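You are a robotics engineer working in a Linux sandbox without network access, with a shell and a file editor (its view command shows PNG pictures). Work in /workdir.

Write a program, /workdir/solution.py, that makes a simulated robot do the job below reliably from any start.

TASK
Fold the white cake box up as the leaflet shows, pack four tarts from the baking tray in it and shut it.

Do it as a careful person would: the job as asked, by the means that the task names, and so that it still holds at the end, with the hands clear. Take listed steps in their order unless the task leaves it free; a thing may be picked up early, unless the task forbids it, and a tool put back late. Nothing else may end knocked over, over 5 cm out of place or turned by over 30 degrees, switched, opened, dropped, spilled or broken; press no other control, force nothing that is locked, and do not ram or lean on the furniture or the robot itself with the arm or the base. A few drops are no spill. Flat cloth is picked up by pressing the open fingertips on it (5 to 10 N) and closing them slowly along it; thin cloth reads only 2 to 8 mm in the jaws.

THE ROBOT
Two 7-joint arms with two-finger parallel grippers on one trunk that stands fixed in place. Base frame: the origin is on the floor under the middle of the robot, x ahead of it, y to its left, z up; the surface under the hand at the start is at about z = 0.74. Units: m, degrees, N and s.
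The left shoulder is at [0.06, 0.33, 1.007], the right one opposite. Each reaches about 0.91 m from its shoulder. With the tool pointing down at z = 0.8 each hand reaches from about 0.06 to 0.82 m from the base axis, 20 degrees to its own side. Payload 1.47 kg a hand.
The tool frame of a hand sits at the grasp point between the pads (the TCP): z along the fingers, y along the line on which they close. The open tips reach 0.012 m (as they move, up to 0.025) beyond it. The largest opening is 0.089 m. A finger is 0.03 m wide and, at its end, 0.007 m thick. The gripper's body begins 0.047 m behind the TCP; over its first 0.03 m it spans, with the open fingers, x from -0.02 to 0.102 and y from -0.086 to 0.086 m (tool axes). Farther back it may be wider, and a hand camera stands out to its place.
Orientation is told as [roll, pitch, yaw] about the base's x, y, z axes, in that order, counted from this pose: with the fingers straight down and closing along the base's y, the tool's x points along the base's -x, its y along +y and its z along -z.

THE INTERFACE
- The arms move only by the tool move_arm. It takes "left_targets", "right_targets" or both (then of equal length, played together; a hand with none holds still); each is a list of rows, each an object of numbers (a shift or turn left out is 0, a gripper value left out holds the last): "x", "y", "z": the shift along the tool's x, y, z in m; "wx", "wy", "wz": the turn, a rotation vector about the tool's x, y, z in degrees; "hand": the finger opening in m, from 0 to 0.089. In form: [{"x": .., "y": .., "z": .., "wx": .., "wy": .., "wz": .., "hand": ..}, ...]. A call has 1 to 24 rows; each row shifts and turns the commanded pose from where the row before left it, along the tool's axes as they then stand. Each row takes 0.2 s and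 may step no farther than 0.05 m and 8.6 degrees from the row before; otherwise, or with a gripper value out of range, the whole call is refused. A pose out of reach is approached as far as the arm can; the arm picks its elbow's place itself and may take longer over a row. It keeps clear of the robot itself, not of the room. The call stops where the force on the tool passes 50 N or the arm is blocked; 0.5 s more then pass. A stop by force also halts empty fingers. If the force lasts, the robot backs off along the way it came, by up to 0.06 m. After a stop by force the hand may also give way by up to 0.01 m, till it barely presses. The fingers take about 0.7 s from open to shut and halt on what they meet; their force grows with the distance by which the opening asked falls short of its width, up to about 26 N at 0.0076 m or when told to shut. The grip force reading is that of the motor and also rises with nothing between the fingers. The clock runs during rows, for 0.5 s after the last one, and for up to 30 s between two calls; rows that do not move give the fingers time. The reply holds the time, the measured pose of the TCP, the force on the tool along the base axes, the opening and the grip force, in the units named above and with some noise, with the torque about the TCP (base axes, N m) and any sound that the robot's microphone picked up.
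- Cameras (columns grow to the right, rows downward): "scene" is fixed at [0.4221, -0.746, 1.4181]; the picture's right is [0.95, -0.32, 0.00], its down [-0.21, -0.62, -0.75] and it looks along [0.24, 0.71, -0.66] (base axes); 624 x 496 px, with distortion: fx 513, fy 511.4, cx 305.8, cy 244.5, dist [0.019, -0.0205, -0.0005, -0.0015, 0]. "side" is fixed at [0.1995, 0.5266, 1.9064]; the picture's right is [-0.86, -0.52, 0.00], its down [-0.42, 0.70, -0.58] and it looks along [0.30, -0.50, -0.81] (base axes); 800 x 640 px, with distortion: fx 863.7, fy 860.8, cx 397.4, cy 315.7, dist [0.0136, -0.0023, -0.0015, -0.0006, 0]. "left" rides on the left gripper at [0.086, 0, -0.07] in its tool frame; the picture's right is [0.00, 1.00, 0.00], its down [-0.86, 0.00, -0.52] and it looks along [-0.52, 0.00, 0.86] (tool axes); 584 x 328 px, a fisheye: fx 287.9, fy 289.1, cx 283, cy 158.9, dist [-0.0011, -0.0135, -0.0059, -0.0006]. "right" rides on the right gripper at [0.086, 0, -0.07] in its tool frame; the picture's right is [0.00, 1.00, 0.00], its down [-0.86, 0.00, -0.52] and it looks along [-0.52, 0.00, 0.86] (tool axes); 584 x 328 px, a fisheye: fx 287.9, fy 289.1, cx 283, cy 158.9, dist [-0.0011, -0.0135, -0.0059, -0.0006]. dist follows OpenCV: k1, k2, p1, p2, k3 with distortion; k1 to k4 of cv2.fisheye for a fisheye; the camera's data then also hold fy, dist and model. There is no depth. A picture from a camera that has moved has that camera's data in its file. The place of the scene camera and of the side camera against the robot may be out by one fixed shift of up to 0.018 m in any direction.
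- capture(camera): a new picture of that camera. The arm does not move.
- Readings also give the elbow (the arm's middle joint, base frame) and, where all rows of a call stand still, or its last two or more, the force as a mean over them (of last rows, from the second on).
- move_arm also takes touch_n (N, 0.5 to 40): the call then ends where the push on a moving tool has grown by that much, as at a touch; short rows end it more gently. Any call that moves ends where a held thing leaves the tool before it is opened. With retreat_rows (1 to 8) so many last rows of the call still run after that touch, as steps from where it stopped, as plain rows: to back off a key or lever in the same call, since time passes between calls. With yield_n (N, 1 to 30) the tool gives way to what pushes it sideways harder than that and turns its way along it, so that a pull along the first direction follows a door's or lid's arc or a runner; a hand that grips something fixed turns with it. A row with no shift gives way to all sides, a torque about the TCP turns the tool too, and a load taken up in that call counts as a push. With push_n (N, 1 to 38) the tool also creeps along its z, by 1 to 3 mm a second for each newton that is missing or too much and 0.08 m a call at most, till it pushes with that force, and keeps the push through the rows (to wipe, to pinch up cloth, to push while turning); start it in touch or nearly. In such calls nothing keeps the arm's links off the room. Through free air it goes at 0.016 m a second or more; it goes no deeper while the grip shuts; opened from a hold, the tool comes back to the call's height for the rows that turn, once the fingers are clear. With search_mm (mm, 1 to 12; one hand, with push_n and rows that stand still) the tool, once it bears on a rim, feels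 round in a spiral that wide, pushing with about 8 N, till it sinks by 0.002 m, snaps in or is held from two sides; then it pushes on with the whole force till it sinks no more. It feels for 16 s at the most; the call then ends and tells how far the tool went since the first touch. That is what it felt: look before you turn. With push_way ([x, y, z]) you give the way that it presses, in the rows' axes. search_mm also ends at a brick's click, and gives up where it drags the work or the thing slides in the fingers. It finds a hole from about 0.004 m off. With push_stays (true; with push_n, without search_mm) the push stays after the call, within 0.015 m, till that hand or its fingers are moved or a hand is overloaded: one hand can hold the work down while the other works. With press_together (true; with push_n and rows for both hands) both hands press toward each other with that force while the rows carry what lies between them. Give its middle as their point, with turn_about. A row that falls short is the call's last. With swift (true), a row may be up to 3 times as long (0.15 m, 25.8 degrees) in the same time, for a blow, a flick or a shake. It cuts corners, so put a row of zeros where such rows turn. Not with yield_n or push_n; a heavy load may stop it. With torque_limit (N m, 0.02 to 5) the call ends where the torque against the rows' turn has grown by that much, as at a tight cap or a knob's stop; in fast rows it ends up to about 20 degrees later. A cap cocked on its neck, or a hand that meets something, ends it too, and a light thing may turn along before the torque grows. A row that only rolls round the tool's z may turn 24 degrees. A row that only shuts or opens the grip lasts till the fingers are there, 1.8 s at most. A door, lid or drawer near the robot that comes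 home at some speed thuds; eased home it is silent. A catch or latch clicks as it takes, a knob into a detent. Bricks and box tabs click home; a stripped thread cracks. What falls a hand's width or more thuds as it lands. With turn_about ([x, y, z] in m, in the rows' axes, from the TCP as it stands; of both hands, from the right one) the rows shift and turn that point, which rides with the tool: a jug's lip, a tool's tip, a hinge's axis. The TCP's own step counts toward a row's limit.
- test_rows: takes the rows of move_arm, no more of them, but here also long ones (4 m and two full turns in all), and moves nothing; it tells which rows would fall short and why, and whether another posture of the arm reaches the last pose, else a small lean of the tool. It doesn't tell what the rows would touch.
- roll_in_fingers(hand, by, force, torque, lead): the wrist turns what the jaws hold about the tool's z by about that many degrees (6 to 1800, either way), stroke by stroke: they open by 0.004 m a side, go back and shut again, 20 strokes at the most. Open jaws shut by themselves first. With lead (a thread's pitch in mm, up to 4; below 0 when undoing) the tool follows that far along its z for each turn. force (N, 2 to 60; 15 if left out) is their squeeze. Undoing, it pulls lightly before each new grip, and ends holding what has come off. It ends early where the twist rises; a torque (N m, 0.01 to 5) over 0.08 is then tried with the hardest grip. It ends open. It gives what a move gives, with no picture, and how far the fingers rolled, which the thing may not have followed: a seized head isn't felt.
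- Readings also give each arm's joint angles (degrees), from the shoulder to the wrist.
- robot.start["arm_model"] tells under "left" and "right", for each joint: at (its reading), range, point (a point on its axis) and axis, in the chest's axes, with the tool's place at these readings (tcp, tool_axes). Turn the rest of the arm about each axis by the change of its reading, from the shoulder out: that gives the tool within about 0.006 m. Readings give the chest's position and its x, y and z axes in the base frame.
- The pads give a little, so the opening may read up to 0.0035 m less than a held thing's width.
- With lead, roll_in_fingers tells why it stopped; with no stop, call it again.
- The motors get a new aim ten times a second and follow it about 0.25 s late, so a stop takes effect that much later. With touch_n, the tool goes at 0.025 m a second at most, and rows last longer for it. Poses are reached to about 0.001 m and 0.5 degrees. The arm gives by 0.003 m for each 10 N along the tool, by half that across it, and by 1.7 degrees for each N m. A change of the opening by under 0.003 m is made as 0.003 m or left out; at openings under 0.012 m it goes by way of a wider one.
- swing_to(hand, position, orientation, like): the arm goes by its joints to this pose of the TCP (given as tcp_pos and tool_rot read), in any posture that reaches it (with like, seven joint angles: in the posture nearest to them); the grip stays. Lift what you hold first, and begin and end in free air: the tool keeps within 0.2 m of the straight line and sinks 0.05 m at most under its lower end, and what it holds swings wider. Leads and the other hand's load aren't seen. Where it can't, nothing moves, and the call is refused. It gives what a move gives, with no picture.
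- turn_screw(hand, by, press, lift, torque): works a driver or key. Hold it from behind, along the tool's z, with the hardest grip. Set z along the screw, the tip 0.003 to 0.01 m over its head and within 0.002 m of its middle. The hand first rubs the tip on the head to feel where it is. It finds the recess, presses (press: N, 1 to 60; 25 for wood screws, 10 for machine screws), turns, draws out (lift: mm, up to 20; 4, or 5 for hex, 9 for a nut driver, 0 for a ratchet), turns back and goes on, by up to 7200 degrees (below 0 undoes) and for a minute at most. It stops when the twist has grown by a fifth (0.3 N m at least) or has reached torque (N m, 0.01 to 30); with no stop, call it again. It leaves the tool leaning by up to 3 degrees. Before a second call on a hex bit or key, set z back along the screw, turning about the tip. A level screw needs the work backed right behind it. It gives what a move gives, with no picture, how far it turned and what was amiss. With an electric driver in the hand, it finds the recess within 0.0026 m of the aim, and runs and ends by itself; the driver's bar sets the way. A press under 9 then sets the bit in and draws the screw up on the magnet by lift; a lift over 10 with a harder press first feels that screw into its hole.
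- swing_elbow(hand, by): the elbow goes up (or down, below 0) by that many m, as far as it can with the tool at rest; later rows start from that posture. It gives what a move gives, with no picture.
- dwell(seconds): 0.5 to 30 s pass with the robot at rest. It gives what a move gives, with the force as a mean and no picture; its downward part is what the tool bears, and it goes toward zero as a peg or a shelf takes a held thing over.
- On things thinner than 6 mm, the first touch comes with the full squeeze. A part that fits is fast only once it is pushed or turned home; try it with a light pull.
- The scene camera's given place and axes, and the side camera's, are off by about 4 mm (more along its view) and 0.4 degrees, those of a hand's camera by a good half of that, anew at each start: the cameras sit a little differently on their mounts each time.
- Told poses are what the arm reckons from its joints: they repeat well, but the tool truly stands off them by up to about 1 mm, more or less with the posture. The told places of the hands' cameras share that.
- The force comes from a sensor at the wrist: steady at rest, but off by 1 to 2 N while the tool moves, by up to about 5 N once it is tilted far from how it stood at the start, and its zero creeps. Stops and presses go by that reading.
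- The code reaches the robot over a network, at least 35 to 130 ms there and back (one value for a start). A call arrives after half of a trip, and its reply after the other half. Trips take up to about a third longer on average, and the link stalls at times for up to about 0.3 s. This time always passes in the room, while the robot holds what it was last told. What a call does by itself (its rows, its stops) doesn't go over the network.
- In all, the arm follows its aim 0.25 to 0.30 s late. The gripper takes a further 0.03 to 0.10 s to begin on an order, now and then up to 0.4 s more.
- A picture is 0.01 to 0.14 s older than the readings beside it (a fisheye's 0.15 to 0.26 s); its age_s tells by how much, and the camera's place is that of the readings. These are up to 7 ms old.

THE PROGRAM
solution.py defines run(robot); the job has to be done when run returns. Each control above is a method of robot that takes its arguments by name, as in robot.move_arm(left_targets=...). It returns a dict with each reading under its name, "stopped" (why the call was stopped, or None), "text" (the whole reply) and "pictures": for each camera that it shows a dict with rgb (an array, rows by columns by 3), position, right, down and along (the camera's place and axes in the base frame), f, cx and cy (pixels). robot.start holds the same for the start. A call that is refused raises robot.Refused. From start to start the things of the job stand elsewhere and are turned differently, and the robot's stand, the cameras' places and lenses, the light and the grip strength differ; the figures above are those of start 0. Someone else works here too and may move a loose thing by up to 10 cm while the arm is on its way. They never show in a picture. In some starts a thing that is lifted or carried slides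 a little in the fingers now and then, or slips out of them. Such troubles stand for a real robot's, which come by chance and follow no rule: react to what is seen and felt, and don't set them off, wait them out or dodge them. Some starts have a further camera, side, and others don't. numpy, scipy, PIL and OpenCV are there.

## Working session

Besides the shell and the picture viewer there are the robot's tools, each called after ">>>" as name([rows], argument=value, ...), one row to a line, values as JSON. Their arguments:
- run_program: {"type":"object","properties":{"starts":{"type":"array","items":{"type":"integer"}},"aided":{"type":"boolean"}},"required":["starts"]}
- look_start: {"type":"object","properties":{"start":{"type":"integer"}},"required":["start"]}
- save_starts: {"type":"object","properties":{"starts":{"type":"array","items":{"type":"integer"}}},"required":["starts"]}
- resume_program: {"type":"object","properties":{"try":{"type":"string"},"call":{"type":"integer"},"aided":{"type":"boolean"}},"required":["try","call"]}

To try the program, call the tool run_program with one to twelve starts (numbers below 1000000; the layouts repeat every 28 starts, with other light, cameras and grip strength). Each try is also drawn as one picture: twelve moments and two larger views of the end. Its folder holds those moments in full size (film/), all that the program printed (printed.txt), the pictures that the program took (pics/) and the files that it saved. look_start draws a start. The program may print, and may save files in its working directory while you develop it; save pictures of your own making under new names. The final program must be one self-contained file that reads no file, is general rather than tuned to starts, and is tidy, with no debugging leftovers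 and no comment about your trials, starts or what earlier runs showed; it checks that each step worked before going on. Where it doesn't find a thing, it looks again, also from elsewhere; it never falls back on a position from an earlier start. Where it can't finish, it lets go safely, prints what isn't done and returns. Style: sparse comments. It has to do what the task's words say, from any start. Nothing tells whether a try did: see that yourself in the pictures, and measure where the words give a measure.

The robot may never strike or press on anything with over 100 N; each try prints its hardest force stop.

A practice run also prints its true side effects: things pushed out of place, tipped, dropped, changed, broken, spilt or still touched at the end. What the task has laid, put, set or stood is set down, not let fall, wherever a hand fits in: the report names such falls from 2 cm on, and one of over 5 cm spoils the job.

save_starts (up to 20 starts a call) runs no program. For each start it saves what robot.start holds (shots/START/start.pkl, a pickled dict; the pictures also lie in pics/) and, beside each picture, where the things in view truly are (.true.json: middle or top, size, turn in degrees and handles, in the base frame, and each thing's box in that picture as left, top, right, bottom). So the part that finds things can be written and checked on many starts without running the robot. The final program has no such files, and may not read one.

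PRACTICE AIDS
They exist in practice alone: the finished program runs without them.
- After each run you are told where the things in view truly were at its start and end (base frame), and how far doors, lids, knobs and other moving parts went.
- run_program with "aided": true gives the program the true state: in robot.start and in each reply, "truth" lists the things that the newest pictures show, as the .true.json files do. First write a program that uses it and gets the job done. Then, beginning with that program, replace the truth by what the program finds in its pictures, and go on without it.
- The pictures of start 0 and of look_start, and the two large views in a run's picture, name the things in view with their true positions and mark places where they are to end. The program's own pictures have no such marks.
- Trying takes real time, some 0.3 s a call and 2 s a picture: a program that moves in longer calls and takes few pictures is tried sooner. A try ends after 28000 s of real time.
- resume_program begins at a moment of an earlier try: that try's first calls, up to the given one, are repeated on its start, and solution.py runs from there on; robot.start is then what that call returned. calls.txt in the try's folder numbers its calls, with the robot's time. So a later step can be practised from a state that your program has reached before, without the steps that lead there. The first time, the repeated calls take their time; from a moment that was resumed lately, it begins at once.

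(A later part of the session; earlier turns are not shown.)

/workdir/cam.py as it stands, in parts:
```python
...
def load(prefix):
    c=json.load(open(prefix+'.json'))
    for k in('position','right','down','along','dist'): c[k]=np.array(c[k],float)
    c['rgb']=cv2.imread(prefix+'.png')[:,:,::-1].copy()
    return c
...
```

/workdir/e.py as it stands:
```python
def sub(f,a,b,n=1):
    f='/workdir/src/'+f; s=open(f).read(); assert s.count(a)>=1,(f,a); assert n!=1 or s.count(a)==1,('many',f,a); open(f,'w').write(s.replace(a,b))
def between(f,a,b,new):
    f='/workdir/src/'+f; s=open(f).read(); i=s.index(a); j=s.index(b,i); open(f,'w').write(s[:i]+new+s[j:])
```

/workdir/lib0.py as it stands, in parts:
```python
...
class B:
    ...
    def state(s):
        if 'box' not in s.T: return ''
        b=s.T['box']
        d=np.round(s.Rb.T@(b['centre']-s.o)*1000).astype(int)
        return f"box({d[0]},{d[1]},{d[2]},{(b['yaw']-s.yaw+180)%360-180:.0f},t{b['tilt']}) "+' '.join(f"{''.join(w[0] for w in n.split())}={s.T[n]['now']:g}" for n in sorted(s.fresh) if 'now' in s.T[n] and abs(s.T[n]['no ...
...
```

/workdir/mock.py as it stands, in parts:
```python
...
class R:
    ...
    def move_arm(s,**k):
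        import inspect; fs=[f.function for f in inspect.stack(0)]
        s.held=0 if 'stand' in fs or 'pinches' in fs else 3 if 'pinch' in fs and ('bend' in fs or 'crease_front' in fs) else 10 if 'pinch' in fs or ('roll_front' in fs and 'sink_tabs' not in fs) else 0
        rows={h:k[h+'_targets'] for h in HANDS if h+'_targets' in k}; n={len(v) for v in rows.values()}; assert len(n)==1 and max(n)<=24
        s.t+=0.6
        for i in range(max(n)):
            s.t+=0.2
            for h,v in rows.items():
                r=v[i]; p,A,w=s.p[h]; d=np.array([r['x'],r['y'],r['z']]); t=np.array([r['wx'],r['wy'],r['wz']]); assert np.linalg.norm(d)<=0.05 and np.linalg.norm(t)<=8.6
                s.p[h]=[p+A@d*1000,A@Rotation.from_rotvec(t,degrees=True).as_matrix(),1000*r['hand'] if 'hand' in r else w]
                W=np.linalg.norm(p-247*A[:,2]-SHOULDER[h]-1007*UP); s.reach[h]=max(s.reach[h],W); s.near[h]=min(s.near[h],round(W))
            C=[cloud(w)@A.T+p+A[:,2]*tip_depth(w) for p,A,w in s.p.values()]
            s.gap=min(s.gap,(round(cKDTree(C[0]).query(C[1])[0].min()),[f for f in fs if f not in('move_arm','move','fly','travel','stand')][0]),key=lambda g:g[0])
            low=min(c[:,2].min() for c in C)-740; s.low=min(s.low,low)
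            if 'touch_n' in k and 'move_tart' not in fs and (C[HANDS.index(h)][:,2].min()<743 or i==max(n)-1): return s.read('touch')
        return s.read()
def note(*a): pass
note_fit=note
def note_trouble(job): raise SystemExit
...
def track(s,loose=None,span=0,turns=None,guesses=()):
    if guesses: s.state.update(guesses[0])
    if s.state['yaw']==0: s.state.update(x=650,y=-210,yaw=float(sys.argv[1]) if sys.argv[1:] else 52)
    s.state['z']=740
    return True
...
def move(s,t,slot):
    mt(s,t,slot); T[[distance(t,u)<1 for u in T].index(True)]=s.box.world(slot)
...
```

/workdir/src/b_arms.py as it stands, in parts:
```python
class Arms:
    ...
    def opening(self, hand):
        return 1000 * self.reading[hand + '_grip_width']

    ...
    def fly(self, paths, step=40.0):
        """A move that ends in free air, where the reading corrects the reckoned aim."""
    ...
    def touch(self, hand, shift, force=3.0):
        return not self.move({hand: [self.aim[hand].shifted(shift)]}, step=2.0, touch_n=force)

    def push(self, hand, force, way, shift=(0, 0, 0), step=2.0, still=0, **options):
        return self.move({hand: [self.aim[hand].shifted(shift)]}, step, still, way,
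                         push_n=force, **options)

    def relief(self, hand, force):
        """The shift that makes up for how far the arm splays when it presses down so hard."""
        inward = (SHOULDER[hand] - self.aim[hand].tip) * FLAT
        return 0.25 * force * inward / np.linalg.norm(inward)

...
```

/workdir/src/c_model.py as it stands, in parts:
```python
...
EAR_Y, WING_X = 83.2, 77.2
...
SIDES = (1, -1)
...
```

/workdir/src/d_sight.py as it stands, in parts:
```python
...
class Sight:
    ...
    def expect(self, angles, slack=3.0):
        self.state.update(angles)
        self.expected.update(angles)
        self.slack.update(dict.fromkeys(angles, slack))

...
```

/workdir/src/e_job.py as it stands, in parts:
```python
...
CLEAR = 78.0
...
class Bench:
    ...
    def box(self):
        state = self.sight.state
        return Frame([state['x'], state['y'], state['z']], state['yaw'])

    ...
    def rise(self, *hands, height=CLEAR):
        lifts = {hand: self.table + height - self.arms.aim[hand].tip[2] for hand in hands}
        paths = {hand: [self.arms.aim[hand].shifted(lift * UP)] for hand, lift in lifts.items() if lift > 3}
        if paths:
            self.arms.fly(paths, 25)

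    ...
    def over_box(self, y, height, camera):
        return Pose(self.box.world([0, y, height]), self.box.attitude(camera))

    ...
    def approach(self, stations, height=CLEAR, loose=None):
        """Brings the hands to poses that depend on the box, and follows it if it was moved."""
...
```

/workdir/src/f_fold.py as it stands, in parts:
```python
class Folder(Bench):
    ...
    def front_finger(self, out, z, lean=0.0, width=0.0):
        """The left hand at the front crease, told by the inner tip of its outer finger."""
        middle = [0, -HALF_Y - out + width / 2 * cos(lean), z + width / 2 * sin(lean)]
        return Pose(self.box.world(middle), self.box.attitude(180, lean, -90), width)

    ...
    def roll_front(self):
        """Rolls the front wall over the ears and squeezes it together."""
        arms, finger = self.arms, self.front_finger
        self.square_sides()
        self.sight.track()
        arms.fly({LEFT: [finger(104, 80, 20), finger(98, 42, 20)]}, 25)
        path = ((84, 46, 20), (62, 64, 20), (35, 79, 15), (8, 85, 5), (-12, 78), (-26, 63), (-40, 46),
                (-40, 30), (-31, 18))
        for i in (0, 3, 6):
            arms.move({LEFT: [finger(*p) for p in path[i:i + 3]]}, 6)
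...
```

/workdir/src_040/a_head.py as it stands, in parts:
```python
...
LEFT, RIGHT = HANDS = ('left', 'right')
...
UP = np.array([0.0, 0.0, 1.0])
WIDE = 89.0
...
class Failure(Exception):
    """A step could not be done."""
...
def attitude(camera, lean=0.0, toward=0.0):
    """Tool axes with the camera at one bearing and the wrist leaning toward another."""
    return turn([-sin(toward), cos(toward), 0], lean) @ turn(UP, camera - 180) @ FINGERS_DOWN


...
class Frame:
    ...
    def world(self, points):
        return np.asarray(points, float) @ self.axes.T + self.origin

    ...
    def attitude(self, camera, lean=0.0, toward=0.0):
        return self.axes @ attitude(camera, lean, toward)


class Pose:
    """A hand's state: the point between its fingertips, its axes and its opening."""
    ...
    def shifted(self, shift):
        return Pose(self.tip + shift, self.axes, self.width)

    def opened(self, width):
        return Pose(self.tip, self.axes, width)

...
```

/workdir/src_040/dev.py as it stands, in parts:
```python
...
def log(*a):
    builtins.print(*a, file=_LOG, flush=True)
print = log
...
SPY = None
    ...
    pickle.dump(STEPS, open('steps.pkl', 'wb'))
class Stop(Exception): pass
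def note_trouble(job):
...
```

```bash
cd /workdir && ./L 053_start33 | sed -n '/roll the front/,$p' | head -70; ./L 052 'bear|opened|Trouble|DONE|reach|meet' | head -120
```

```text
== 161 251s roll the front wall over and lock it
164   fit q0.98 (484,-199,181) err(0.9,-0.4,0.3,-0.5) rfe~75
167 pin L(0,-186,105)F(0,0,-0) R(-2,88,39)F(-0,0,5)w90.7 box(-1,-0,-0) fw=36 ls=82 rfe=77 rs=84 wt=1 
169   fit q0.97 (485,-200,181) err(-0.4,-0.7,-0.7,-0.3) fw~37/36 rs~85/84 ls~83/82
171 roll L(0,-122,79)F(0,-0,0) R(-1,87,31)F(1,1,9)w91.2 box(-0,-1,-0) fw=69 ls=91 rfe=89 rs=92 
172 roll L(-0,-60,66)F(-0,-0,3) box(-0,0,-0) fw=91 iw=13 wt=46 
173 roll L(-1,-51,23)F(-2,3,4) box(-0,0,-0) fw=89 iw=35 wt=98 
175 off L(-1,-127,120)F(-0,0,0)w66.4 box(-0,-1,-0) fw=50 iw=15 rbe=90 wt=50 
177   fit q0.88 (484,-200,181) err(-1.1,-0.6,-0.7,-0.4) fw~49/50 wt~42/50 iw~26/15 rs~93/92 rfe~75/88 ls~92/92 lfe~75/88
179 pinch L(0,-78,56)F(-0,-1,0)w66.8 box(-1,0,-0) fw=66 
180 pinch L(0,-64,58)F(-0,-2,0)w66.8 box(-1,0,-0) fw=86 
181 pinch L(0,-74,49)F(1,0,1)w38.0 box(-1,1,-0) lbe=91 rbe=93 wt=53 
182 pinch L(1,-71,43)F(1,-0,1)w38.0 box(-1,2,-0) iw=19 wt=73 
183 pinch L(-0,-70,33)F(0,0,2)w38.0 box(-1,2,-0) iw=27 wt=88 
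184 pinch L(-1,-70,22)F(-0,0,4)w32.0 box(-1,2,-0) fw=89 iw=34 wt=98 
186 freed R(-2,87,78)F(0,0,0)w88.8 box(-1,1,-0) lbe=88 rbe=88 
187 pinch L(-1,-76,12)F(-0,-0,6)w26.0 box(-1,1,-0) iw=57 
188 pinch box(-1,0,-0) iw=66 ls=89 rs=89 wt=91 
189 pinch L(-0,-80,13)F(-1,1,2)w18.0 box(-1,-1,-0) iw=84 wt=82 
190 pinch L(1,-83,13)F(0,-0,1)w14.9 box(-0,-2,-0) iw=96 wt=74 
191 pinch box(-0,-3,-0,2) iw=105 wt=70 
192 shut box(-0,0,-0) iw=108 wt=72 
195 bear R(62,-84,52)F(-1,-2,17) box(-0,0,-0) 
   ! 196 heard: click, click
196 opened box(-0,0,-0) iw=98 wt=81 
   ! 198 stopped in row 2 (left hand): the arm was blocked (hand on the other arm)
Trouble with "roll the front wall over and lock it": a place is out of reach.
198 trouble L(2,-93,43)F(-5,4,-16)w30.4 R(64,-87,67)F(5,-4,17) box(1,-2,-0) 
   ! 201 stopped in row 6 (left hand): the arm was blocked (hand on the other arm)
== 206 332s roll the front wall over and lock it
210   fit q0.90 (487,-200,181) err(1.6,0.3,-0.7,0.0) fw~56/89 wt~20/82 iw~18/97 rs~88/89 rfe~82/90 lfe~83
213 pin L(3,-185,106)F(0,0,-0) R(-0,88,39)F(1,1,8)w88.8 box(-6,0,0) rs=92 
215   fit q0.84 (493,-200,181) err(-0.4,0.5,-0.7,-0.5) fw~56/89 wt~34/82 iw~27/97 rs~92/92 rfe~76/90 lfe~78
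217 roll L(-0,-121,79)F(1,0,0) box(-0,0,-0) 
218 roll L(-0,-61,64)F(0,-0,-0) box(-0,0,-0) 
219 roll L(-0,-55,18)F(0,0,-0) box(-0,0,-0) 
221 off L(0,-127,119)F(0,1,0)w66.0 box(-0,0,-0) 
223   fit q0.63 (494,-200,181) err(0.6,0.5,-0.7,-0.3) fw~47/89 wt~42/82 iw~30/97 rfe~75/90 lfe~75/90
225 pinch L(-1,-77,57)F(0,1,-0)w66.0 box(1,0,-0) 
226 pinch L(-0,-63,58)F(0,0,0)w66.0 box(1,0,-0) 
227 pinch L(-0,-73,50)F(-0,1,0)w38.0 box(-0,1,-0) 
228 pinch L(-1,-70,43)F(0,1,-0)w38.0 box(-0,1,-0) 
229 pinch L(-0,-70,33)F(0,0,-0)w38.0 box(-0,1,-0) 
230 pinch L(-1,-72,19)F(0,0,-0)w31.2 box(-0,1,-0) 
231 freed R(7,88,75)F(0,0,0)w86.8 box(-0,1,-0) 
232 pinch L(-0,-77,8)F(0,-0,-0)w24.8 box(1,2,-0) 
233 pinch L(-0,-79,10)F(0,0,-0)w19.6 box(1,3,-0) 
234 pinch L(-0,-81,13)F(0,0,-0)w15.6 box(1,4,-0) 
235 pinch box(-0,0,-0) 
236 pinch L(-1,-84,14)F(0,0,2)w9.6 box(-0,0,-0,7) bw=-2 wt=83 
237 shut box(1,1,-0) bw=-0 
   ! 238 right hand out of reach, approached as far as the arm can: row 12 (row 12: the arm would meet the other arm; short by 0.022 m and 6.0 degrees)
   ! 239 right hand out of reach, approached as far as the arm can: row 1 (row 1: the arm would meet the other arm; short by 0.018 m and 5.0 degrees)
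Trouble with "roll the front wall over and lock it": a place is out of reach.
239 trouble R(91,-38,82)F(0,0,0) box(-0,0,-0) 
== 249 409s roll the front wall over and lock it
253   fit q0.92 (494,-200,181) err(0.3,-0.1,0.3,-0.2) fw~56/89 wt~33/83 iw~31/96 rfe~84 lfe~83/90
256 pin L(-1,-187,105)F(0,1,0) R(0,87,40)F(2,-0,8)w89.7 box(-8,-1,-0) iw=96 
258   fit q0.84 (502,-199,181) err(0.0,-0.3,-0.7,-0.3) fw~56/89 wt~38/83 iw~30/96 rfe~76/90 lfe~78
260 roll L(0,-122,79)F(0,0,0) box(0,-0,-0) 
261 roll L(0,-61,63)F(0,0,-0) box(0,-0,-0) 
262 roll L(1,-55,18)F(0,0,0) box(-1,-0,-0) 
264 off L(1,-127,119)F(0,1,0)w66.0 box(-1,-0,-0) 
266   fit q0.61 (503,-199,181) err(-0.2,-0.1,-0.7,-0.3) fw~47/89 wt~42/83 iw~30/96 rfe~75/90
268 pinch L(0,-76,56)F(0,1,0)w66.0 box(-1,-0,-0) 
269 pinch L(-0,-63,58)F(0,1,0)w66.0 box(-1,-0,-0) 
270 pinch L(0,-74,49)F(0,1,0)w38.0 box(-1,1,-0) 
271 pinch L(0,-70,43)F(-1,1,-0)w38.0 box(-2,1,-0) 
272 pinch L(0,-69,33)F(0,1,-0)w38.0 box(-2,1,-0) 
273 pinch L(0,-72,19)F(0,0,-1)w33.2 box(-2,1,-0) 
#### 052_start1010 04:34:03 calls 416
   ! 194 right hand out of reach, approached as far as the arm can: row 10 (row 10: joint 2, 7 at its end (1 is at the shoulder); short by 0.023 m and 0.0 degr
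197 bear R(67,-82,49)F(-5,-3,15) box(2,2,0) 
198 opened box(2,2,0) fw=91 iw=96 wt=83 
   ! 200 right hand out of reach, approached as far as the arm can: row 2 (row 2: joint 2, 7 at its end (1 is at the shoulder); short by 0.007 m and 0.0 degree
DONE 658s
#### 052_start1045 04:34:03 calls 254
   ! 193 right hand out of reach, approached as far as the arm can: row 5 (row 5: the arm would meet the robot's body; short by 0.016 m and 5.0 degrees)
   ! 194 right hand out of reach, approached as far as the arm can: row 1 (row 1: the arm would meet the robot's body; short by 0.013 m and 0.0 degrees)
Trouble with "roll the front wall over and lock it": a place is out of reach.
   ! 231 right hand out of reach, approached as far as the arm can: row 5 (row 5: the arm would meet the robot's body; short by 0.019 m and 6.0 degrees)
234 bear L(-1,-83,14)F(-0,-1,-1)w9.2 R(66,-84,49)F(-1,0,16) box(-1,1,-0) 
235 opened box(-1,1,-0) iw=96 wt=82 
   ! 237 right hand out of reach, approached as far as the arm can: row 8 (row 8: the arm would meet the robot's body; short by 0.01 m and 0.0 degrees)
   ! 238 right hand out of reach, approached as far as the arm can: row 6 (row 6: joint 3, 5 at its end (1 is at the shoulder); short by 0.011 m and 3.0 degree
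Trouble with "roll the front wall over and lock it": a place is out of reach.
   ! 243 right hand out of reach, approached as far as the arm can: row 1 (row 1: joint 3, 5 at its end (1 is at the shoulder); short by 0.017 m and 1.0 degree
   ! 244 right hand out of reach, approached as far as the arm can: row 1 (row 1: joint 3, 5 at its end (1 is at the shoulder); short by 0.016 m and 1.0 degree
Trouble with "roll the front wall over and lock it": a place is out of reach.
   ! 249 right hand out of reach, approached as far as the arm can: row 1 (row 1: joint 3, 5 at its end (1 is at the shoulder); short by 0.028 m and 2.0 degree
   ! 250 right hand out of reach, approached as far as the arm can: row 1 (row 1: joint 3, 5 at its end (1 is at the shoulder); short by 0.017 m and 1.0 degree
Trouble with "roll the front wall over and lock it": a place is out of reach.
NOT DONE roll the front wall over and lock it
#### 052_start1073 04:34:03 calls 294
194 bear R(66,-84,49)F(-2,-1,15) box(0,-0,-1) 
195 opened box(0,-0,-1) iw=98 wt=81 
   ! 232 right hand out of reach, approached as far as the arm can: row 8 (row 8: joint 6, 7 at its end (1 is at the shoulder); short by 0.005 m and 2.0 degree
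   ! 233 right hand out of reach, approached as far as the arm can: row 1 (row 1: joint 6, 7 at its end (1 is at the shoulder); short by 0.004 m and 1.0 degree
   ! 240 right hand out of reach, approached as far as the arm can: row 7 (row 7: joint 6, 7 at its end (1 is at the shoulder); short by 0.023 m and 7.0 degree
   ! 241 right hand out of reach, approached as far as the arm can: row 1 (row 1: joint 6, 7 at its end (1 is at the shoulder); short by 0.013 m and 4.0 degree
Trouble with "fold the wings and the flap": a place is out of reach.
   ! 245 right hand out of reach, approached as far as the arm can: row 2 (row 2: joint 6, 7 at its end (1 is at the shoulder); short by 0.006 m and 0.0 degree
   ! 246 right hand out of reach, approached as far as the arm can: row 1 (row 1: joint 6, 7 at its end (1 is at the shoulder); short by 0.009 m and 0.0 degree
Trouble with letting go: a place is out of reach.
   ! 256 right hand out of reach, approached as far as the arm can: row 1 (row 1: joint 6, 7 at its end (1 is at the shoulder); short by 0.032 m and 0.0 degree
   ! 257 right hand out of reach, approached as far as the arm can: row 2 (row 2: joint 6, 7 at its end (1 is at the shoulder); short by 0.019 m and 0.0 degree
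Trouble with "fold the wings and the flap": a place is out of reach.
   ! 272 right hand out of reach, approached as far as the arm can: row 1 (row 1: joint 6, 7 at its end (1 is at the shoulder); short by 0.011 m and 0.0 degree
   ! 273 right hand out of reach, approached as far as the arm can: row 1 (row 1: joint 6, 7 at its end (1 is at the shoulder); short by 0.009 m and 0.0 degree
Trouble with "fold the wings and the flap": a place is out of reach.
   ! 288 right hand out of reach, approached as far as the arm can: row 1 (row 1: joint 6, 7 at its end (1 is at the shoulder); short by 0.011 m and 0.0 degree
   ! 289 right hand out of reach, approached as far as the arm can: row 1 (row 1: joint 6, 7 at its end (1 is at the shoulder); short by 0.008 m and 0.0 degree
Trouble with "fold the wings and the flap": a place is out of reach.
NOT DONE fold the wings and the flap
#### 052_start30 04:34:03 calls 296
   ! 192 right hand out of reach, approached as far as the arm can: row 5 (row 5: joint 7 at its end (1 is at the shoulder); short by 0.024 m and 7.0 degrees)
195 bear R(66,-83,49)F(-1,0,16) box(1,1,-0) wt=73 
196 opened box(1,1,-0) iw=95 wt=84 
   ! 198 right hand out of reach, approached as far as the arm can: row 8 (row 8: the arm would meet the robot's body; short by 0.011 m and 0.0 degrees)
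   ! 233 right hand out of reach, approached as far as the arm can: row 8 (row 8: joint 6, 7 at its end (1 is at the shoulder); short by 0.005 m and 2.0 degree
   ! 234 right hand out of reach, approached as far as the arm can: row 1 (row 1: joint 6, 7 at its end (1 is at the shoulder); short by 0.004 m and 1.0 degree
   ! 241 right hand out of reach, approached as far as the arm can: row 7 (row 7: joint 6, 7 at its end (1 is at the shoulder); short by 0.023 m and 7.0 degree
   ! 242 right hand out of reach, approached as far as the arm can: row 1 (row 1: joint 6, 7 at its end (1 is at the shoulder); short by 0.014 m and 4.0 degree
Trouble with "fold the wings and the flap": a place is out of reach.
   ! 246 right hand out of reach, approached as far as the arm can: row 2 (row 2: joint 6, 7 at its end (1 is at the shoulder); short by 0.006 m and 0.0 degree
   ! 247 right hand out of reach, approached as far as the arm can: row 1 (row 1: joint 6, 7 at its end (1 is at the shoulder); short by 0.01 m and 0.0 degrees
Trouble with letting go: a place is out of reach.
   ! 257 right hand out of reach, approached as far as the arm can: row 1 (row 1: joint 6, 7 at its end (1 is at the shoulder); short by 0.022 m and 1.0 degree
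   ! 258 right hand out of reach, approached as far as the arm can: row 1 (row 1: joint 6, 7 at its end (1 is at the shoulder); short by 0.01 m and 0.0 degrees
Trouble with "fold the wings and the flap": a place is out of reach.
   ! 274 right hand out of reach, approached as far as the arm can: row 1 (row 1: joint 6, 7 at its end (1 is at the shoulder); short by 0.032 m and 0.0 degree
   ! 275 right hand out of reach, approached as far as the arm can: row 2 (row 2: joint 6, 7 at its end (1 is at the shoulder); short by 0.018 m and 0.0 degree
Trouble with "fold the wings and the flap": a place is out of reach.
   ! 290 right hand out of reach, approached as far as the arm can: row 1 (row 1: joint 6, 7 at its end (1 is at the shoulder); short by 0.011 m and 0.0 degree
   ! 291 right hand out of reach, approached as far as the arm can: row 1 (row 1: joint 6, 7 at its end (1 is at the shoulder); short by 0.009 m and 0.0 degree
Trouble with "fold the wings and the flap": a place is out of reach.
NOT DONE fold the wings and the flap
#### 052_start49 04:34:03 calls 371
   ! 231 right hand out of reach, approached as far as the arm can: row 5 (row 5: the arm would meet the robot's body; short by 0.01 m and 3.0 degrees)
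   ! 232 right hand out of reach, approached as far as the arm can: row 1 (row 1: the arm would meet the robot's body; short by 0.014 m and 0.0 degrees)
Trouble with "roll the front wall over and lock it": a place is out of reach.
   ! 269 right hand out of reach, approached as far as the arm can: row 5 (row 5: the arm would meet the robot's body; short by 0.017 m and 5.0 degrees)
272 bear R(65,-84,48)F(-3,-1,18) box(-2,0,0) 
273 opened box(-2,0,0) iw=95 wt=84 
   ! 275 right hand out of reach, approached as far as the arm can: row 11 (row 11: the arm can't take that pose from this posture; short by 0.021 m and 6.0 de
   ! 317 right hand out of reach, approached as far as the arm can: row 7 (row 7: joint 6, 7 at its end (1 is at the shoulder); short by 0.021 m and 7.0 degree
   ! 318 right hand out of reach, approached as far as the arm can: row 1 (row 1: joint 6, 7 at its end (1 is at the shoulder); short by 0.013 m and 4.0 degree
Trouble with "fold the wings and the flap": a place is out of reach.
   ! 322 right hand out of reach, approached as far as the arm can: row 2 (row 2: joint 6, 7 at its end (1 is at the shoulder); short by 0.005 m and 0.0 degree
   ! 323 right hand out of reach, approached as far as the arm can: row 1 (row 1: joint 6, 7 at its end (1 is at the shoulder); short by 0.008 m and 0.0 degree
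Trouble with letting go: a place is out of reach.
   ! 333 right hand out of reach, approached as far as the arm can: row 1 (row 1: joint 6, 7 at its end (1 is at the shoulder); short by 0.032 m and 0.0 degree
   ! 334 right hand out of reach, approached as far as the arm can: row 2 (row 2: joint 6, 7 at its end (1 is at the shoulder); short by 0.019 m and 0.0 degree
Trouble with "fold the wings and the flap": a place is out of reach.
   ! 349 right hand out of reach, approached as far as the arm can: row 1 (row 1: joint 6, 7 at its end (1 is at the shoulder); short by 0.021 m and 0.0 degree
   ! 350 right hand out of reach, approached as far as the arm can: row 2 (row 2: joint 6, 7 at its end (1 is at the shoulder); short by 0.02 m and 0.0 degrees
Trouble with "fold the wings and the flap": a place is out of reach.
   ! 365 right hand out of reach, approached as far as the arm can: row 1 (row 1: joint 6, 7 at its end (1 is at the shoulder); short by 0.008 m and 0.0 degree
   ! 366 right hand out of reach, approached as far as the arm can: row 1 (row 1: joint 6, 7 at its end (1 is at the shoulder); short by 0.009 m and 0.0 degree
Trouble with "fold the wings and the flap": a place is out of reach.
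NOT DONE fold the wings and the flap
#### 052_start52 04:34:03 calls 417
195 bear R(67,-83,49)F(-4,-5,17) box(1,1,-0) 
196 opened box(1,1,-0) fw=91 iw=98 wt=81 
DONE 693s
#### 052_start54 04:34:03 calls 300
   ! 192 right hand out of reach, approached as far as the arm can: row 5 (row 5: joint 7 at its end (1 is at the shoulder); short by 0.024 m and 7.0 degrees)
195 bear L(-1,-82,14)F(-0,0,-1)w9.2 R(66,-83,49)F(-3,0,15) box(-2,1,0) wt=74 
196 opened box(-2,1,0) iw=94 wt=85 
   ! 198 right hand out of reach, approached as far as the arm can: row 11 (row 11: the arm can't take that pose from this posture; short by 0.02 m and 5.0 deg
   ! 234 right hand out of reach, approached as far as the arm can: row 8 (row 8: joint 6, 7 at its end (1 is at the shoulder); short by 0.005 m and 2.0 degree
   ! 235 right hand out of reach, approached as far as the arm can: row 1 (row 1: joint 6, 7 at its end (1 is at the shoulder); short by 0.005 m and 1.0 degree
   ! 242 right hand out of reach, approached as far as the arm can: row 7 (row 7: joint 6, 7 at its end (1 is at the shoulder); short by 0.025 m and 8.0 degree
   ! 243 right hand out of reach, approached as far as the arm can: row 1 (row 1: joint 6, 7 at its end (1 is at the shoulder); short by 0.014 m and 4.0 degree
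Trouble with "fold the wings and the flap": a place is out of reach.
   ! 247 right hand out of reach, approached as far as the arm can: row 2 (row 2: joint 6, 7 at its end (1 is at the shoulder); short by 0.006 m and 0.0 degree
   ! 248 right hand out of reach, approached as far as the arm can: row 1 (row 1: joint 6, 7 at its end (1 is at the shoulder); short by 0.009 m and 0.0 degree
Trouble with letting go: a place is out of reach.
   ! 258 right hand out of reach, approached as far as the arm can: row 9 (row 9: joint 6, 7 at its end (1 is at the shoulder); short by 0.007 m and 2.0 degree
   ! 259 right hand out of reach, approached as far as the arm can: row 1 (row 1: joint 6, 7 at its end (1 is at the shoulder); short by 0.005 m and 1.0 degree
   ! 260 right hand out of reach, approached as far as the arm can: row 1 (row 1: joint 6, 7 at its end (1 is at the shoulder); short by 0.021 m and 0.0 degree
   ! 261 right hand out of reach, approached as far as the arm can: row 1 (row 1: joint 6, 7 at its end (1 is at the shoulder); short by 0.01 m and 0.0 degrees
Trouble with "fold the wings and the flap": a place is out of reach.
   ! 276 right hand out of reach, approached as far as the arm can: row 9 (row 9: joint 6, 7 at its end (1 is at the shoulder); short by 0.003 m and 1.0 degree
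   ! 277 right hand out of reach, approached as far as the arm can: row 1 (row 1: joint 6, 7 at its end (1 is at the shoulder); short by 0.021 m and 0.0 degree
   ! 278 right hand out of reach, approached as far as the arm can: row 1 (row 1: joint 6, 7 at its end (1 is at the shoulder); short by 0.01 m and 0.0 degrees
Trouble with "fold the wings and the flap": a place is out of reach.
   ! 294 right hand out of reach, approached as far as the arm can: row 1 (row 1: joint 6, 7 at its end (1 is at the shoulder); short by 0.021 m and 0.0 degree
   ! 295 right hand out of reach, approached as far as the arm can: row 1 (row 1: joint 6, 7 at its end (1 is at the shoulder); short by 0.01 m and 0.0 degrees
Trouble with "fold the wings and the flap": a place is out of reach.
```

```bash
cd /workdir && cat M O; ls runs/052_start52 runs/052_start52/film; ./L 052_start52 | sed -n '/roll the front/,/fold the wings/p'; python3 - <<'E'
import pickle,json
s=pickle.load(open('/workdir/shots/1045/start.pkl','rb'))
print(json.dumps(s['arm_model'],default=lambda o:o.tolist())[:3000])
E
```

```text
#!/usr/bin/env python3
import sys,glob,cv2,numpy as np
d=sorted(glob.glob('/workdir/runs/*'))[-1]
a=sys.argv[1:]
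if a and a[0].startswith('@'): d=glob.glob('/workdir/runs/'+a[0][1:]+'*')[0]; a=a[1:]
fs=[]
for n in a: fs+=sorted(glob.glob(f'{d}/pics/{n}*.png'))+sorted(glob.glob(f'{d}/{n}*.png'))
ims=[]
for f in fs:
    im=cv2.imread(f); s=584/im.shape[1]; im=cv2.resize(im,None,fx=s,fy=s); cv2.putText(im,f.split('/')[-1],(5,15),0,0.5,(0,0,255)); ims.append(im)
n=2 if len(ims)<5 else 3
while len(ims)%n: ims.append(ims[-1]*0)
rows=[]
for i in range(0,len(ims),n):
    h=max(x.shape[0] for x in ims[i:i+n]); rows.append(np.hstack([np.pad(x,((0,h-x.shape[0]),(0,0),(0,0))) for x in ims[i:i+n]]))
cv2.imwrite('/workdir/v/m.png',np.vstack(rows))
#!/usr/bin/env python3
"""O run n1 n2...: overlay of the fits logged at these calls"""
import sys; sys.path.insert(0,'/workdir')
from vt import *
ims=[]
for n in sys.argv[2:]:
    views,st,slack=get_fit(sys.argv[1],int(n))
    ims+=[overlay(v,st,1.3) for v in views]
montage(ims)
runs/052_start52:
calls.txt
film
film.png
fits.pkl
log.txt
pics
printed.txt
solution.py
steps.pkl

runs/052_start52/film:
00_0s.png
01_26s.png
02_67s.png
03_90s.png
04_127s.png
05_159s.png
06_223s.png
07_283s.png
08_395s.png
09_493s.png
10_642s.png
11_693s.png
== 160 259s roll the front wall over and lock it
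163   fit q0.99 (486,-173,179) err(0.3,-0.9,-0.4,-0.2)
166 pin L(-1,-186,105)F(0,0,-0) R(-2,88,39)F(-0,-1,5)w90.0 box(-1,-1,-0) fw=36 iw=1 lfe=76 ls=83 rs=87 wt=1 
168   fit q0.97 (486,-173,179) err(-0.6,-0.9,-0.4,-0.1) fw~37/36 rs~88/87 ls~84/83
170 roll L(0,-122,79)F(0,-1,-0) R(-1,89,30)F(1,-0,7)w91.1 box(-1,-1,-0) fw=69 lfe=89 ls=92 rs=92 
171 roll L(-0,-60,65)F(-1,-2,3) box(-1,-1,-0) fw=91 iw=13 wt=46 
172 roll L(-1,-51,24)F(-1,2,7) box(-1,-1,-0) iw=65 wt=72 
174 off L(-0,-126,118)F(-0,-0,-0)w65.9 box(-1,-1,-0) fw=50 iw=30 wt=37 
176   fit q0.86 (486,-173,179) err(-1.2,-1.1,-0.4,-0.3) fw~50/50 wt~40/37 iw~27/30 rs~93/92 rfe~75/88 ls~92/92
178 pinch L(0,-77,56)F(0,-1,-0)w65.9 box(-1,-1,-0) fw=66 
179 pinch L(-0,-64,58)F(0,-3,1)w66.4 box(-1,-0,-0) fw=88 
180 pinch L(-0,-74,49)F(-0,-1,1)w37.9 box(-1,2,-0) fw=84 lbe=92 rbe=93 wt=40 
181 pinch L(-0,-71,43)F(0,-1,1)w37.9 box(-1,2,-0) iw=42 wt=54 
182 pinch L(0,-69,34)F(1,1,2)w37.9 box(-1,2,-0) fw=89 iw=51 wt=67 
183 pinch L(-1,-71,22)F(0,1,4)w30.8 box(-1,2,-0) iw=64 wt=75 
185 freed R(-1,88,77)F(-0,-1,-0)w88.8 box(-1,2,-0) lbe=88 ls=88 rbe=89 rs=88 wt=77 
   ! 186 stopped in row 4 (left hand): the held thing left the tool
187 pinch L(-1,-77,10)F(-1,-1,3)w25.2 box(-1,1,-0) iw=71 lfe=91 rfe=91 wt=89 
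188 pinch L(0,-79,11)F(0,0,2)w22.0 box(-0,-0,-0) fw=91 iw=84 wt=80 
189 pinch box(-0,1,-0) fw=89 iw=97 wt=72 
190 pinch L(-0,-82,14)F(0,0,-0)w13.6 box(-0,-1,-0) iw=101 
191 pinch box(-0,-1,-0,2) iw=106 wt=70 
192 shut box(-0,1,-0) iw=109 
195 bear R(67,-83,49)F(-4,-5,17) box(1,1,-0) 
   ! 196 heard: click, click
196 opened box(1,1,-0) fw=91 iw=98 wt=81 
202   fit q0.96 (483,-175,180) err(-0.8,-0.7,-0.4,0.3) fw~89/89 wt~86/81 iw~93/98 rfe~89/90 ls~89/89 lfe~89/90
205 press L(-0,-82,46)F(2,-1,30) R(-0,108,78)F(0,-1,-0) box(-1,-1,0) iw=93 wt=86 
210   fit q0.96 (479,-171,180) err(-0.7,-0.9,-0.4,0.0)
210 locked L(-5,-78,110)F(-0,-0,0) R(-4,112,110)F(0,-1,-0) box(-1,-1,0)  2
== 210 338s fold up the back wall
214   fit q0.98 (480,-170,180) err(0.0,-0.4,-0.4,0.1) rs~89/89
216 grip L(80,-400,261)F(-0,0,0) R(-0,-83,14)F(-0,-1,0)w9.7 box(-1,1,0) 
224   fit q0.94 (459,-111,180) err(0.2,0.2,-0.4,0.1) bw~28/28
== 224 365s fold the wings and the flap
{"left": {"at": [73.86, -21.52, -45.09, 126.55, -16.09, 69.75, -143.5], "range": [[-175.0, 175.0], [-116.0, 118.0], [-175.0, 175.0], [-3.0, 181.0], [-175.0, 175.0], [-95.0, 178.0], [-175.0, 175.0]], "point": [[0.06, 0.33, 0.0], [0.06, 0.33, 0.0], [0.0301, 0.4332, 0.2726], [0.0754, 0.4104, 0.2862], [0.3671, 0.2211, 0.2375], [0.3671, 0.2211, 0.2375], [0.4282, 0.1758, 0.1405]], "axis": [[0.0, 0.0, -1.0], [0.9606, 0.278, 0.0], [0.102, -0.3523, -0.9303], [0.495, 0.8292, -0.2597], [-0.7539, 0.5585, 0.346], [0.5954, 0.8035, 0.0003], [-0.0003, -0.0002, 1.0]], "slides": [false, false, false, false, false, false, false], "tcp": [0.4282, 0.1759, -0.0093], "tool_axes": [[-1.0, 0.0006, -0.0003], [0.0006, 1.0, 0.0002], [0.0003, 0.0002, -1.0]]}, "right": {"at": [65.86, -23.54, -37.43, 122.21, -14.23, 77.24, -145.9], "range": [[-175.0, 175.0], [-116.0, 118.0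], [-175.0, 175.0], [-3.0, 181.0], [-175.0, 175.0], [-95.0, 178.0], [-175.0, 175.0]], "point": [[0.06, -0.33, 0.0], [0.06, -0.33, 0.0], [0.0121, -0.4368, 0.2686], [0.0569, -0.4149, 0.2853], [0.3582, -0.2346, 0.283], [0.3582, -0.2346, 0.283], [0.4211, -0.1918, 0.186]], "axis": [[0.0, 0.0, 1.0], [-0.9126, 0.409, 0.0], [-0.1633, -0.3644, 0.9168], [-0.4968, 0.8332, 0.2427], [0.8082, 0.5461, -0.2204], [-0.5593, 0.829, 0.003], [-0.0013, 0.0028, -1.0]], "slides": [false, false, false, false, false, false, false], "tcp": [0.4209, -0.1914, 0.0362], "tool_axes": [[-1.0, 0.0015, 0.0013], [0.0015, 1.0, 0.0027], [-0.0013, 0.0028, -1.0]]}}
```

View /workdir/start0/pics/000_scene.png

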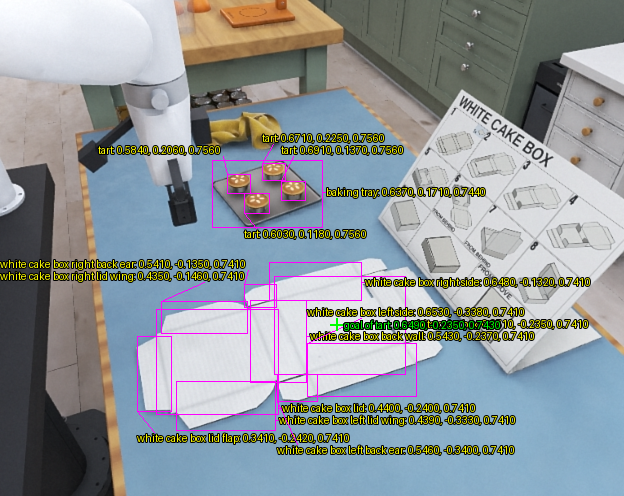

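```bash
cd /workdir && cat e.py && for d in runs/04[01]* runs/05[23]*; do echo $d $(grep -A3 'fold up the first side' $d/log.txt | grep -m1 fit); done
python3 - <<'E'
from e import *
f='src/f_fold.py'
between(f,"        arms.fly({LEFT: [finger(-50, 115, 10), finger(70, 105, 25, 66)]}, 25)","    def lock_front(self):",'''        arms.fly({LEFT: [finger(-50, 115, 10), self.wall_jaws(70, 105, 25, 66)]}, 25)
        note('off', self)
        self.sight.expect({'front': 48, 'top': 42, 'inner': 30}, 12)
        self.sight.track()

    def wall_jaws(self, *place):
        """The left hand astride the front wall, so far along it that the right hand has room, too."""
        return self.front_finger(*place).shifted(-35 * self.box.axes[:, 0])

    def squeeze_front(self):
        arms, jaws = self.arms, self.wall_jaws
        arms.fly({LEFT: [jaws(75, 70, 42, 66), jaws(42, 29, 42, 66)]}, 25)
        path = ((15, 34, 42, 66), (1.4, 36, 42, 66), (1.4, 36, 42, 38), (1.4, 36, 20, 37), (1.4, 33, 0, 37),
                (1.4, 19, 0, 32))
        for p in path:
            arms.move({LEFT: [jaws(*p)]}, 5, still=1)
            note('pinch', self)
        # Sides that lean inward would catch under the wall's top and keep the tabs out of their slots.
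        self.rise(RIGHT)
        note('freed', self)
        for p in ((3, 9, -5, 25), (3, 11, -5, 20)):
            arms.move({LEFT: [jaws(*p)]}, 5, still=1)
            note('pinch', self)
        for _ in range(3):
            for p in ((1.4, 12, 0, 16), (1.4, 13, 5, 12), (1.4, 13, 8, 8)):
                arms.move({LEFT: [jaws(*p)]}, 5, still=1)
                note('pinch', self)
            arms.move({LEFT: [jaws(-4, 13)]}, still=4)
            note('shut', self)
            thickness = arms.opening(LEFT)
            if thickness < 12:
                break
            arms.move({LEFT: [jaws(3, 13, 0, thickness + 6), jaws(3, 9, -5, thickness + 6)]}, 5, still=1)
            note('again', self)
        if not 7 < thickness < 14:
            raise Failure('the front wall did not roll over')

    def sink_tabs(self):
        """Bears on the squeezed wall with the other hand, so that its tabs sink in as the squeeze ends."""
        arms = self.arms
        path = [self.over_box(110, CLEAR, 90)]
        path += [Pose(self.box.world(tip), self.box.attitude(115, lean, 25))
                 for tip, lean in (((55, 10, 85), 12), ((72, -60, 80), 25), ((66, -EAR_Y, 62), 27))]
        note_probe(self, path)
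        arms.fly({RIGHT: path[1:]}, 25)
        arms.touch(RIGHT, -16 * UP)
        arms.push(RIGHT, 16, -UP, arms.relief(RIGHT, 16), still=3, push_stays=True)
        note('bear', self)
        arms.move({LEFT: [self.wall_jaws(11, 13, 0, 30)]}, still=3)
        note('opened', self)
        self.sight.expect({'front': 89.5, 'top': 86, 'inner': 93}, 1)
        self.sight.expect({(name, side): 89 for name in ('side', 'front ear') for side in SIDES}, 1)
        self.rise(LEFT)
        arms.fly({RIGHT: path[::-1]}, 25)

    def lock_front(self):''')
E
grep -n "def lock_front" -A10 src/f_fold.py
```

```text
def sub(f,a,b,n=1):
    f='/workdir/src/'+f; s=open(f).read(); assert s.count(a)>=1,(f,a); assert n!=1 or s.count(a)==1,('many',f,a); open(f,'w').write(s.replace(a,b))
def between(f,a,b,new):
    f='/workdir/src/'+f; s=open(f).read(); i=s.index(a); j=s.index(b,i); open(f,'w').write(s[:i]+new+s[j:])
runs/040_start1 44 fit q0.98 (491,-180,181) err(-1.2,0.8,-0.4,0.2)
runs/040_start10 44 fit q0.99 (492,-192,179) err(-1.5,-0.8,-0.2,0.1)
runs/040_start11 45 fit q0.99 (492,-180,181) err(-0.1,1.8,0.3,0.2)
runs/040_start17 45 fit q0.95 (490,-172,178) err(-0.1,0.8,-0.0,0.2)
runs/040_start18 57 fit q0.99 (491,-180,179) err(-0.5,0.2,-0.4,-0.3)
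runs/040_start19 44 fit q0.99 (496,-180,179) err(-1.1,-0.4,0.3,-0.2)
runs/040_start2 44 fit q1.00 (488,-181,181) err(0.1,1.0,0.8,0.4)
runs/040_start21 82 fit q0.84 (497,-180,179) err(-0.4,-2.5,0.3,0.1)
runs/040_start25 44 fit q0.98 (492,-202,181) err(-0.2,-0.4,-0.6,-0.2)
runs/040_start4 45 fit q0.99 (495,-180,181) err(-0.1,1.4,0.2,0.1)
runs/041_start28 69 fit q0.99 (486,-178,178) err(-0.4,0.7,-0.0,0.2)
runs/041_start34 56 fit q0.99 (490,-183,179) err(-0.9,0.6,0.4,0.2)
runs/041_start35 44 fit q0.99 (493,-179,180) err(-0.4,-0.9,-0.0,0.1)
runs/041_start36 44 fit q1.00 (497,-180,179) err(0.1,-0.5,0.2,0.3)
runs/041_start39
runs/041_start40 44 fit q0.99 (495,-177,179) err(-0.0,-1.2,-0.1,0.0)
runs/041_start41 44 fit q0.99 (491,-180,181) err(1.0,-0.9,-0.2,0.1)
runs/041_start42 44 fit q0.99 (496,-179,178) err(-0.2,1.1,-0.3,-0.2)
runs/041_start43 45 fit q0.98 (491,-182,181) err(-0.4,-2.0,-0.5,-0.0)
runs/041_start48 45 fit q0.99 (492,-180,182) err(-1.1,-1.5,-0.4,0.5)
runs/041_start50 44 fit q0.99 (490,-207,180) err(-0.4,-0.6,-0.3,-0.5)
runs/041_start51 44 fit q0.98 (494,-204,179) err(0.4,-0.9,0.3,0.3)
runs/052_start1010 45 fit q0.98 (491,-180,181) err(-0.2,0.9,0.1,0.2)
runs/052_start1045 44 fit q0.99 (497,-198,178) err(-0.6,0.1,0.3,0.1)
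runs/052_start1073 44 fit q0.99 (498,-179,178) err(0.6,0.3,0.1,-0.3)
runs/052_start30 44 fit q0.97 (492,-177,181) err(-0.0,1.8,0.4,-0.0)
runs/052_start49 82 fit q0.99 (495,-178,178) err(-1.7,-0.7,0.4,-0.2)
runs/052_start52 45 fit q0.98 (496,-179,178) err(0.1,-0.8,-0.4,-0.4)
runs/052_start54 44 fit q0.99 (493,-176,181) err(-1.0,-0.4,-0.4,0.1)
runs/052_start55 56 fit q0.99 (490,-177,179) err(-1.0,-1.4,-0.3,0.1)
runs/052_start67 45 fit q0.98 (492,-179,181) err(-0.5,-0.4,-0.7,0.1)
runs/052_start95 45 fit q0.97 (494,-179,181) err(-0.2,-0.8,-0.1,-0.0)
runs/053_start1045 45 fit q0.99 (498,-196,178) err(0.7,1.7,0.3,-0.2)
runs/053_start1073 45 fit q0.99 (496,-178,178) err(0.2,0.5,0.0,0.1)
runs/053_start30 45 fit q0.97 (492,-178,181) err(0.3,0.8,0.5,0.1)
runs/053_start33 46 fit q1.00 (492,-208,180) err(-0.4,0.8,0.3,-0.4)
runs/053_start40 45 fit q0.98 (495,-178,179) err(-0.3,-1.1,-0.2,0.2)
runs/053_start49 210 fit q0.98 (485,-179,178) err(-0.6,-0.3,0.1,-0.0)
runs/053_start54 45 fit q0.99 (493,-177,181) err(-1.1,-0.9,-0.5,0.1)
runs/053_start55 64 fit q0.99 (490,-177,179) err(-0.9,-1.1,-0.3,0.1)
205:    def lock_front(self):
206-        arms, finger = self.arms, self.front_finger
207-        self.approach(lambda: {LEFT: finger(100, 105, 20), RIGHT: self.over_box(88, CLEAR, 90).opened(WIDE)},
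208-                      loose={'front': (20, 92)})
209-        if self.sight.state['front'] < 80:
210-            arms.clicks = 0
211-            self.roll_front()
212-        for force in (30, 33, 36):
213-            self.stand(left=finger(-3, CLEAR))
214-            self.check_folds(['front'], 89, 80, 92)
215-            arms.fly({LEFT: [finger(-3, CLEAR), finger(-3, 52)]}, 20)Traceback (most recent call last):
  File "<stdin>", line 3, in <module>
  File "/workdir/e.py", line 4, in between
    f='/workdir/src/'+f; s=open(f).read(); i=s.index(a); j=s.index(b,i); open(f,'w').write(s[:i]+new+s[j:])
                           ~~~~^^^
FileNotFoundError: [Errno 2] No such file or directory: '/workdir/src/src/f_fold.py'
```

```bash
cd /workdir && python3 - <<'E'
from e import *
f='f_fold.py'
between(f,"        arms.fly({LEFT: [finger(-50, 115, 10), finger(70, 105, 25, 66)]}, 25)","        for force in (30, 33, 36):",'''        arms.fly({LEFT: [finger(-50, 115, 10), finger(70, 105, 25, 66)]}, 25)
        note('off', self)
        self.sight.expect(SPRUNG_FRONT, 12)
        self.sight.track()

    def wall_jaws(self, *place):
        """The left hand astride the front wall, so far along it that the right hand has room, too."""
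        return self.front_finger(*place).shifted(-35 * self.box.axes[:, 0])

    def squeeze_front(self):
        arms, jaws = self.arms, self.wall_jaws
        arms.fly({LEFT: [jaws(75, 70, 42, 66), jaws(42, 29, 42, 66)]}, 25)
        path = ((15, 34, 42, 66), (1.4, 36, 42, 66), (1.4, 36, 42, 38), (1.4, 36, 20, 37), (1.4, 33, 0, 37),
                (1.4, 19, 0, 32))
        for p in path:
            arms.move({LEFT: [jaws(*p)]}, 5, still=1)
            note('pinch', self)
        # Sides that lean inward would catch under the wall's top and keep the tabs out of their slots.
        self.rise(RIGHT)
        note('freed', self)
        for p in ((3, 9, -5, 25), (3, 11, -5, 20)):
            arms.move({LEFT: [jaws(*p)]}, 5, still=1)
            note('pinch', self)
        for _ in range(3):
            for p in ((1.4, 12, 0, 16), (1.4, 13, 5, 12), (1.4, 13, 8, 8)):
                arms.move({LEFT: [jaws(*p)]}, 5, still=1)
                note('pinch', self)
            arms.move({LEFT: [jaws(-4, 13)]}, still=4)
            note('shut', self)
            thickness = arms.opening(LEFT)
            if thickness < 12:
                break
            arms.move({LEFT: [jaws(3, 13, 0, thickness + 6), jaws(3, 9, -5, thickness + 6)]}, 5, still=1)
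            note('again', self)
        if not 7 < thickness < 14:
            raise Failure('the front wall did not roll over')

    def sink_tabs(self):
        """Bears on the squeezed wall with the other hand, so that its tabs sink in as the squeeze ends."""
        arms = self.arms
        path = [self.over_box(110, CLEAR, 90)]
        path += [Pose(self.box.world(tip), self.box.attitude(115, lean, 25))
                 for tip, lean in (((55, 10, 85), 12), ((72, -60, 80), 25), ((66, -EAR_Y, 62), 27))]
        note_probe(self, path)
        arms.fly({RIGHT: path[1:]}, 25)
        arms.touch(RIGHT, -16 * UP)
        arms.push(RIGHT, 16, -UP, arms.relief(RIGHT, 16), still=3, push_stays=True)
        note('bear', self)
        arms.move({LEFT: [self.wall_jaws(11, 13, 0, 30)]}, still=3)
        note('opened', self)
        self.sight.expect(LOCKED_FRONT, 1)
        self.sight.expect({(name, side): 89 for name in ('side', 'front ear') for side in SIDES}, 1)
        self.rise(LEFT)
        arms.fly({RIGHT: path[::-1]}, 25)

    def lock_front(self):
        arms, finger = self.arms, self.front_finger
        self.approach(lambda: {LEFT: finger(100, 105, 20), RIGHT: self.over_box(88, CLEAR, 90).opened(WIDE)},
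                      loose={'front': (20, 92)})
        if 'top' in self.sight.slack:
            self.sight.track({'front': (20, 92), 'top': (0, 90), 'inner': (0, 96)},
                             guesses=[SPRUNG_FRONT, LOCKED_FRONT])
        if self.sight.state['front'] < 80:
            arms.clicks = 0
            self.roll_front()
            self.squeeze_front()
            self.sink_tabs()
''')
sub(f,'"""Rolls the front wall over the ears and squeezes it together."""','"""Rolls the front wall over the ears."""')
sub('e_job.py',"GATE = ","SPRUNG_FRONT = {'front': 48, 'top': 42, 'inner': 30}\nLOCKED_FRONT = {'front': 89.5, 'top': 86, 'inner': 93}\nGATE = ")
sub('dev.py',"class Stop(Exception): pass",'''def note_probe(job, path):
    a = job.arms
    for lean in (8, 14, 20, 27, 34, 40):
        ps = [a.aim[RIGHT], path[1]] + [Pose(p.tip, job.box.attitude(115, lean, 25)) for p in path[2:]]
        log('probe', lean, SPY._r.test_rows(right_targets=list(map(a._row, ps, ps[1:])))['text'][:260].replace('\\n', ' '))
class Stop(Exception): pass''')
E
sed -i "s/('roll_front' in fs and 'sink_tabs' not in fs)/'squeeze_front' in fs/" mock.py; python3 mock.py; ./mk from=053_start1045:roll "until=crease the" trouble=1
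```

```text
  gap (999, 0) wrist [0, 0] near [999, 999] low 999 t 0 1
find the blank  gap (173, 'look_around') wrist [566, 483] near [476, 476] low 220 t 6 7
lay the blank ready  gap (116, 'calibrate') wrist [700, 639] near [442, 414] low 2 t 92 41
fold up the first side  gap (2, 'push') wrist [640, 447] near [598, 274] low 1 t 122 57
fold up the second side  gap (8, 'lift_edge') wrist [631, 635] near [565, 297] low 1 t 152 73
fold in the front ears  gap (67, 'fold_ears') wrist [679, 623] near [501, 428] low 2 t 178 84
fold in the back ears  gap (49, 'fold_ears') wrist [624, 554] near [567, 318] low 2 t 206 95
fold up the front wall  gap (37, 'raise_front') wrist [570, 493] near [442, 353] low 2 t 245 114
roll the front wall over and lock it053_start1045 160Traceback (most recent call last):
  File "/workdir/mock.py", line 56, in <module>
    robot=R(); run(robot); note_step(None,'\n')
               ~~~^^^^^^^
  File "/workdir/src/h_run.py", line 39, in run
    if not attempt(job, name, step, (Failure, robot.Refused)):
           ~~~~~~~^^^^^^^^^^^^^^^^^^^^^^^^^^^^^^^^^^^^^^^^^^^
  File "/workdir/src/h_run.py", line 23, in attempt
    step()
    ~~~~^^
  File "/workdir/src/f_fold.py", line 223, in lock_front
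    self.sink_tabs()
    ~~~~~~~~~~~~~~^^
  File "/workdir/src/f_fold.py", line 200, in sink_tabs
    note_probe(self, path)
    ^^^^^^^^^^
NameError: name 'note_probe' is not defined. Did you mean: 'note_trouble'?
```

```bash
cd /workdir && sed -i 's/^note_fit=note/note_fit=note_probe=note/' mock.py && python3 mock.py | tail -8
```

```text
roll the front wall over and lock it  gap (16, 'roll_front') wrist [657, 448] near [494, 306] low 6 t 311 150
fold up the back wall  gap (113, 'fold_back') wrist [614, 522] near [442, 399] low 14 t 336 160
fold the wings and the flap  gap (75, 'bend') wrist [511, 605] near [442, 394] low 2 t 394 186
crease the wings  gap (26, 'crease_wings') wrist [670, 618] near [506, 251] low 3 t 438 205
pack four tarts  gap (66, 'lower_tart') wrist [692, 618] near [455, 514] low 9 t 550 257
shut the lidThe box is folded, holds four tarts and is shut.
  gap (17, 'tuck_flap') wrist [629, 539] near [430, 402] low 28 t 615 288
```

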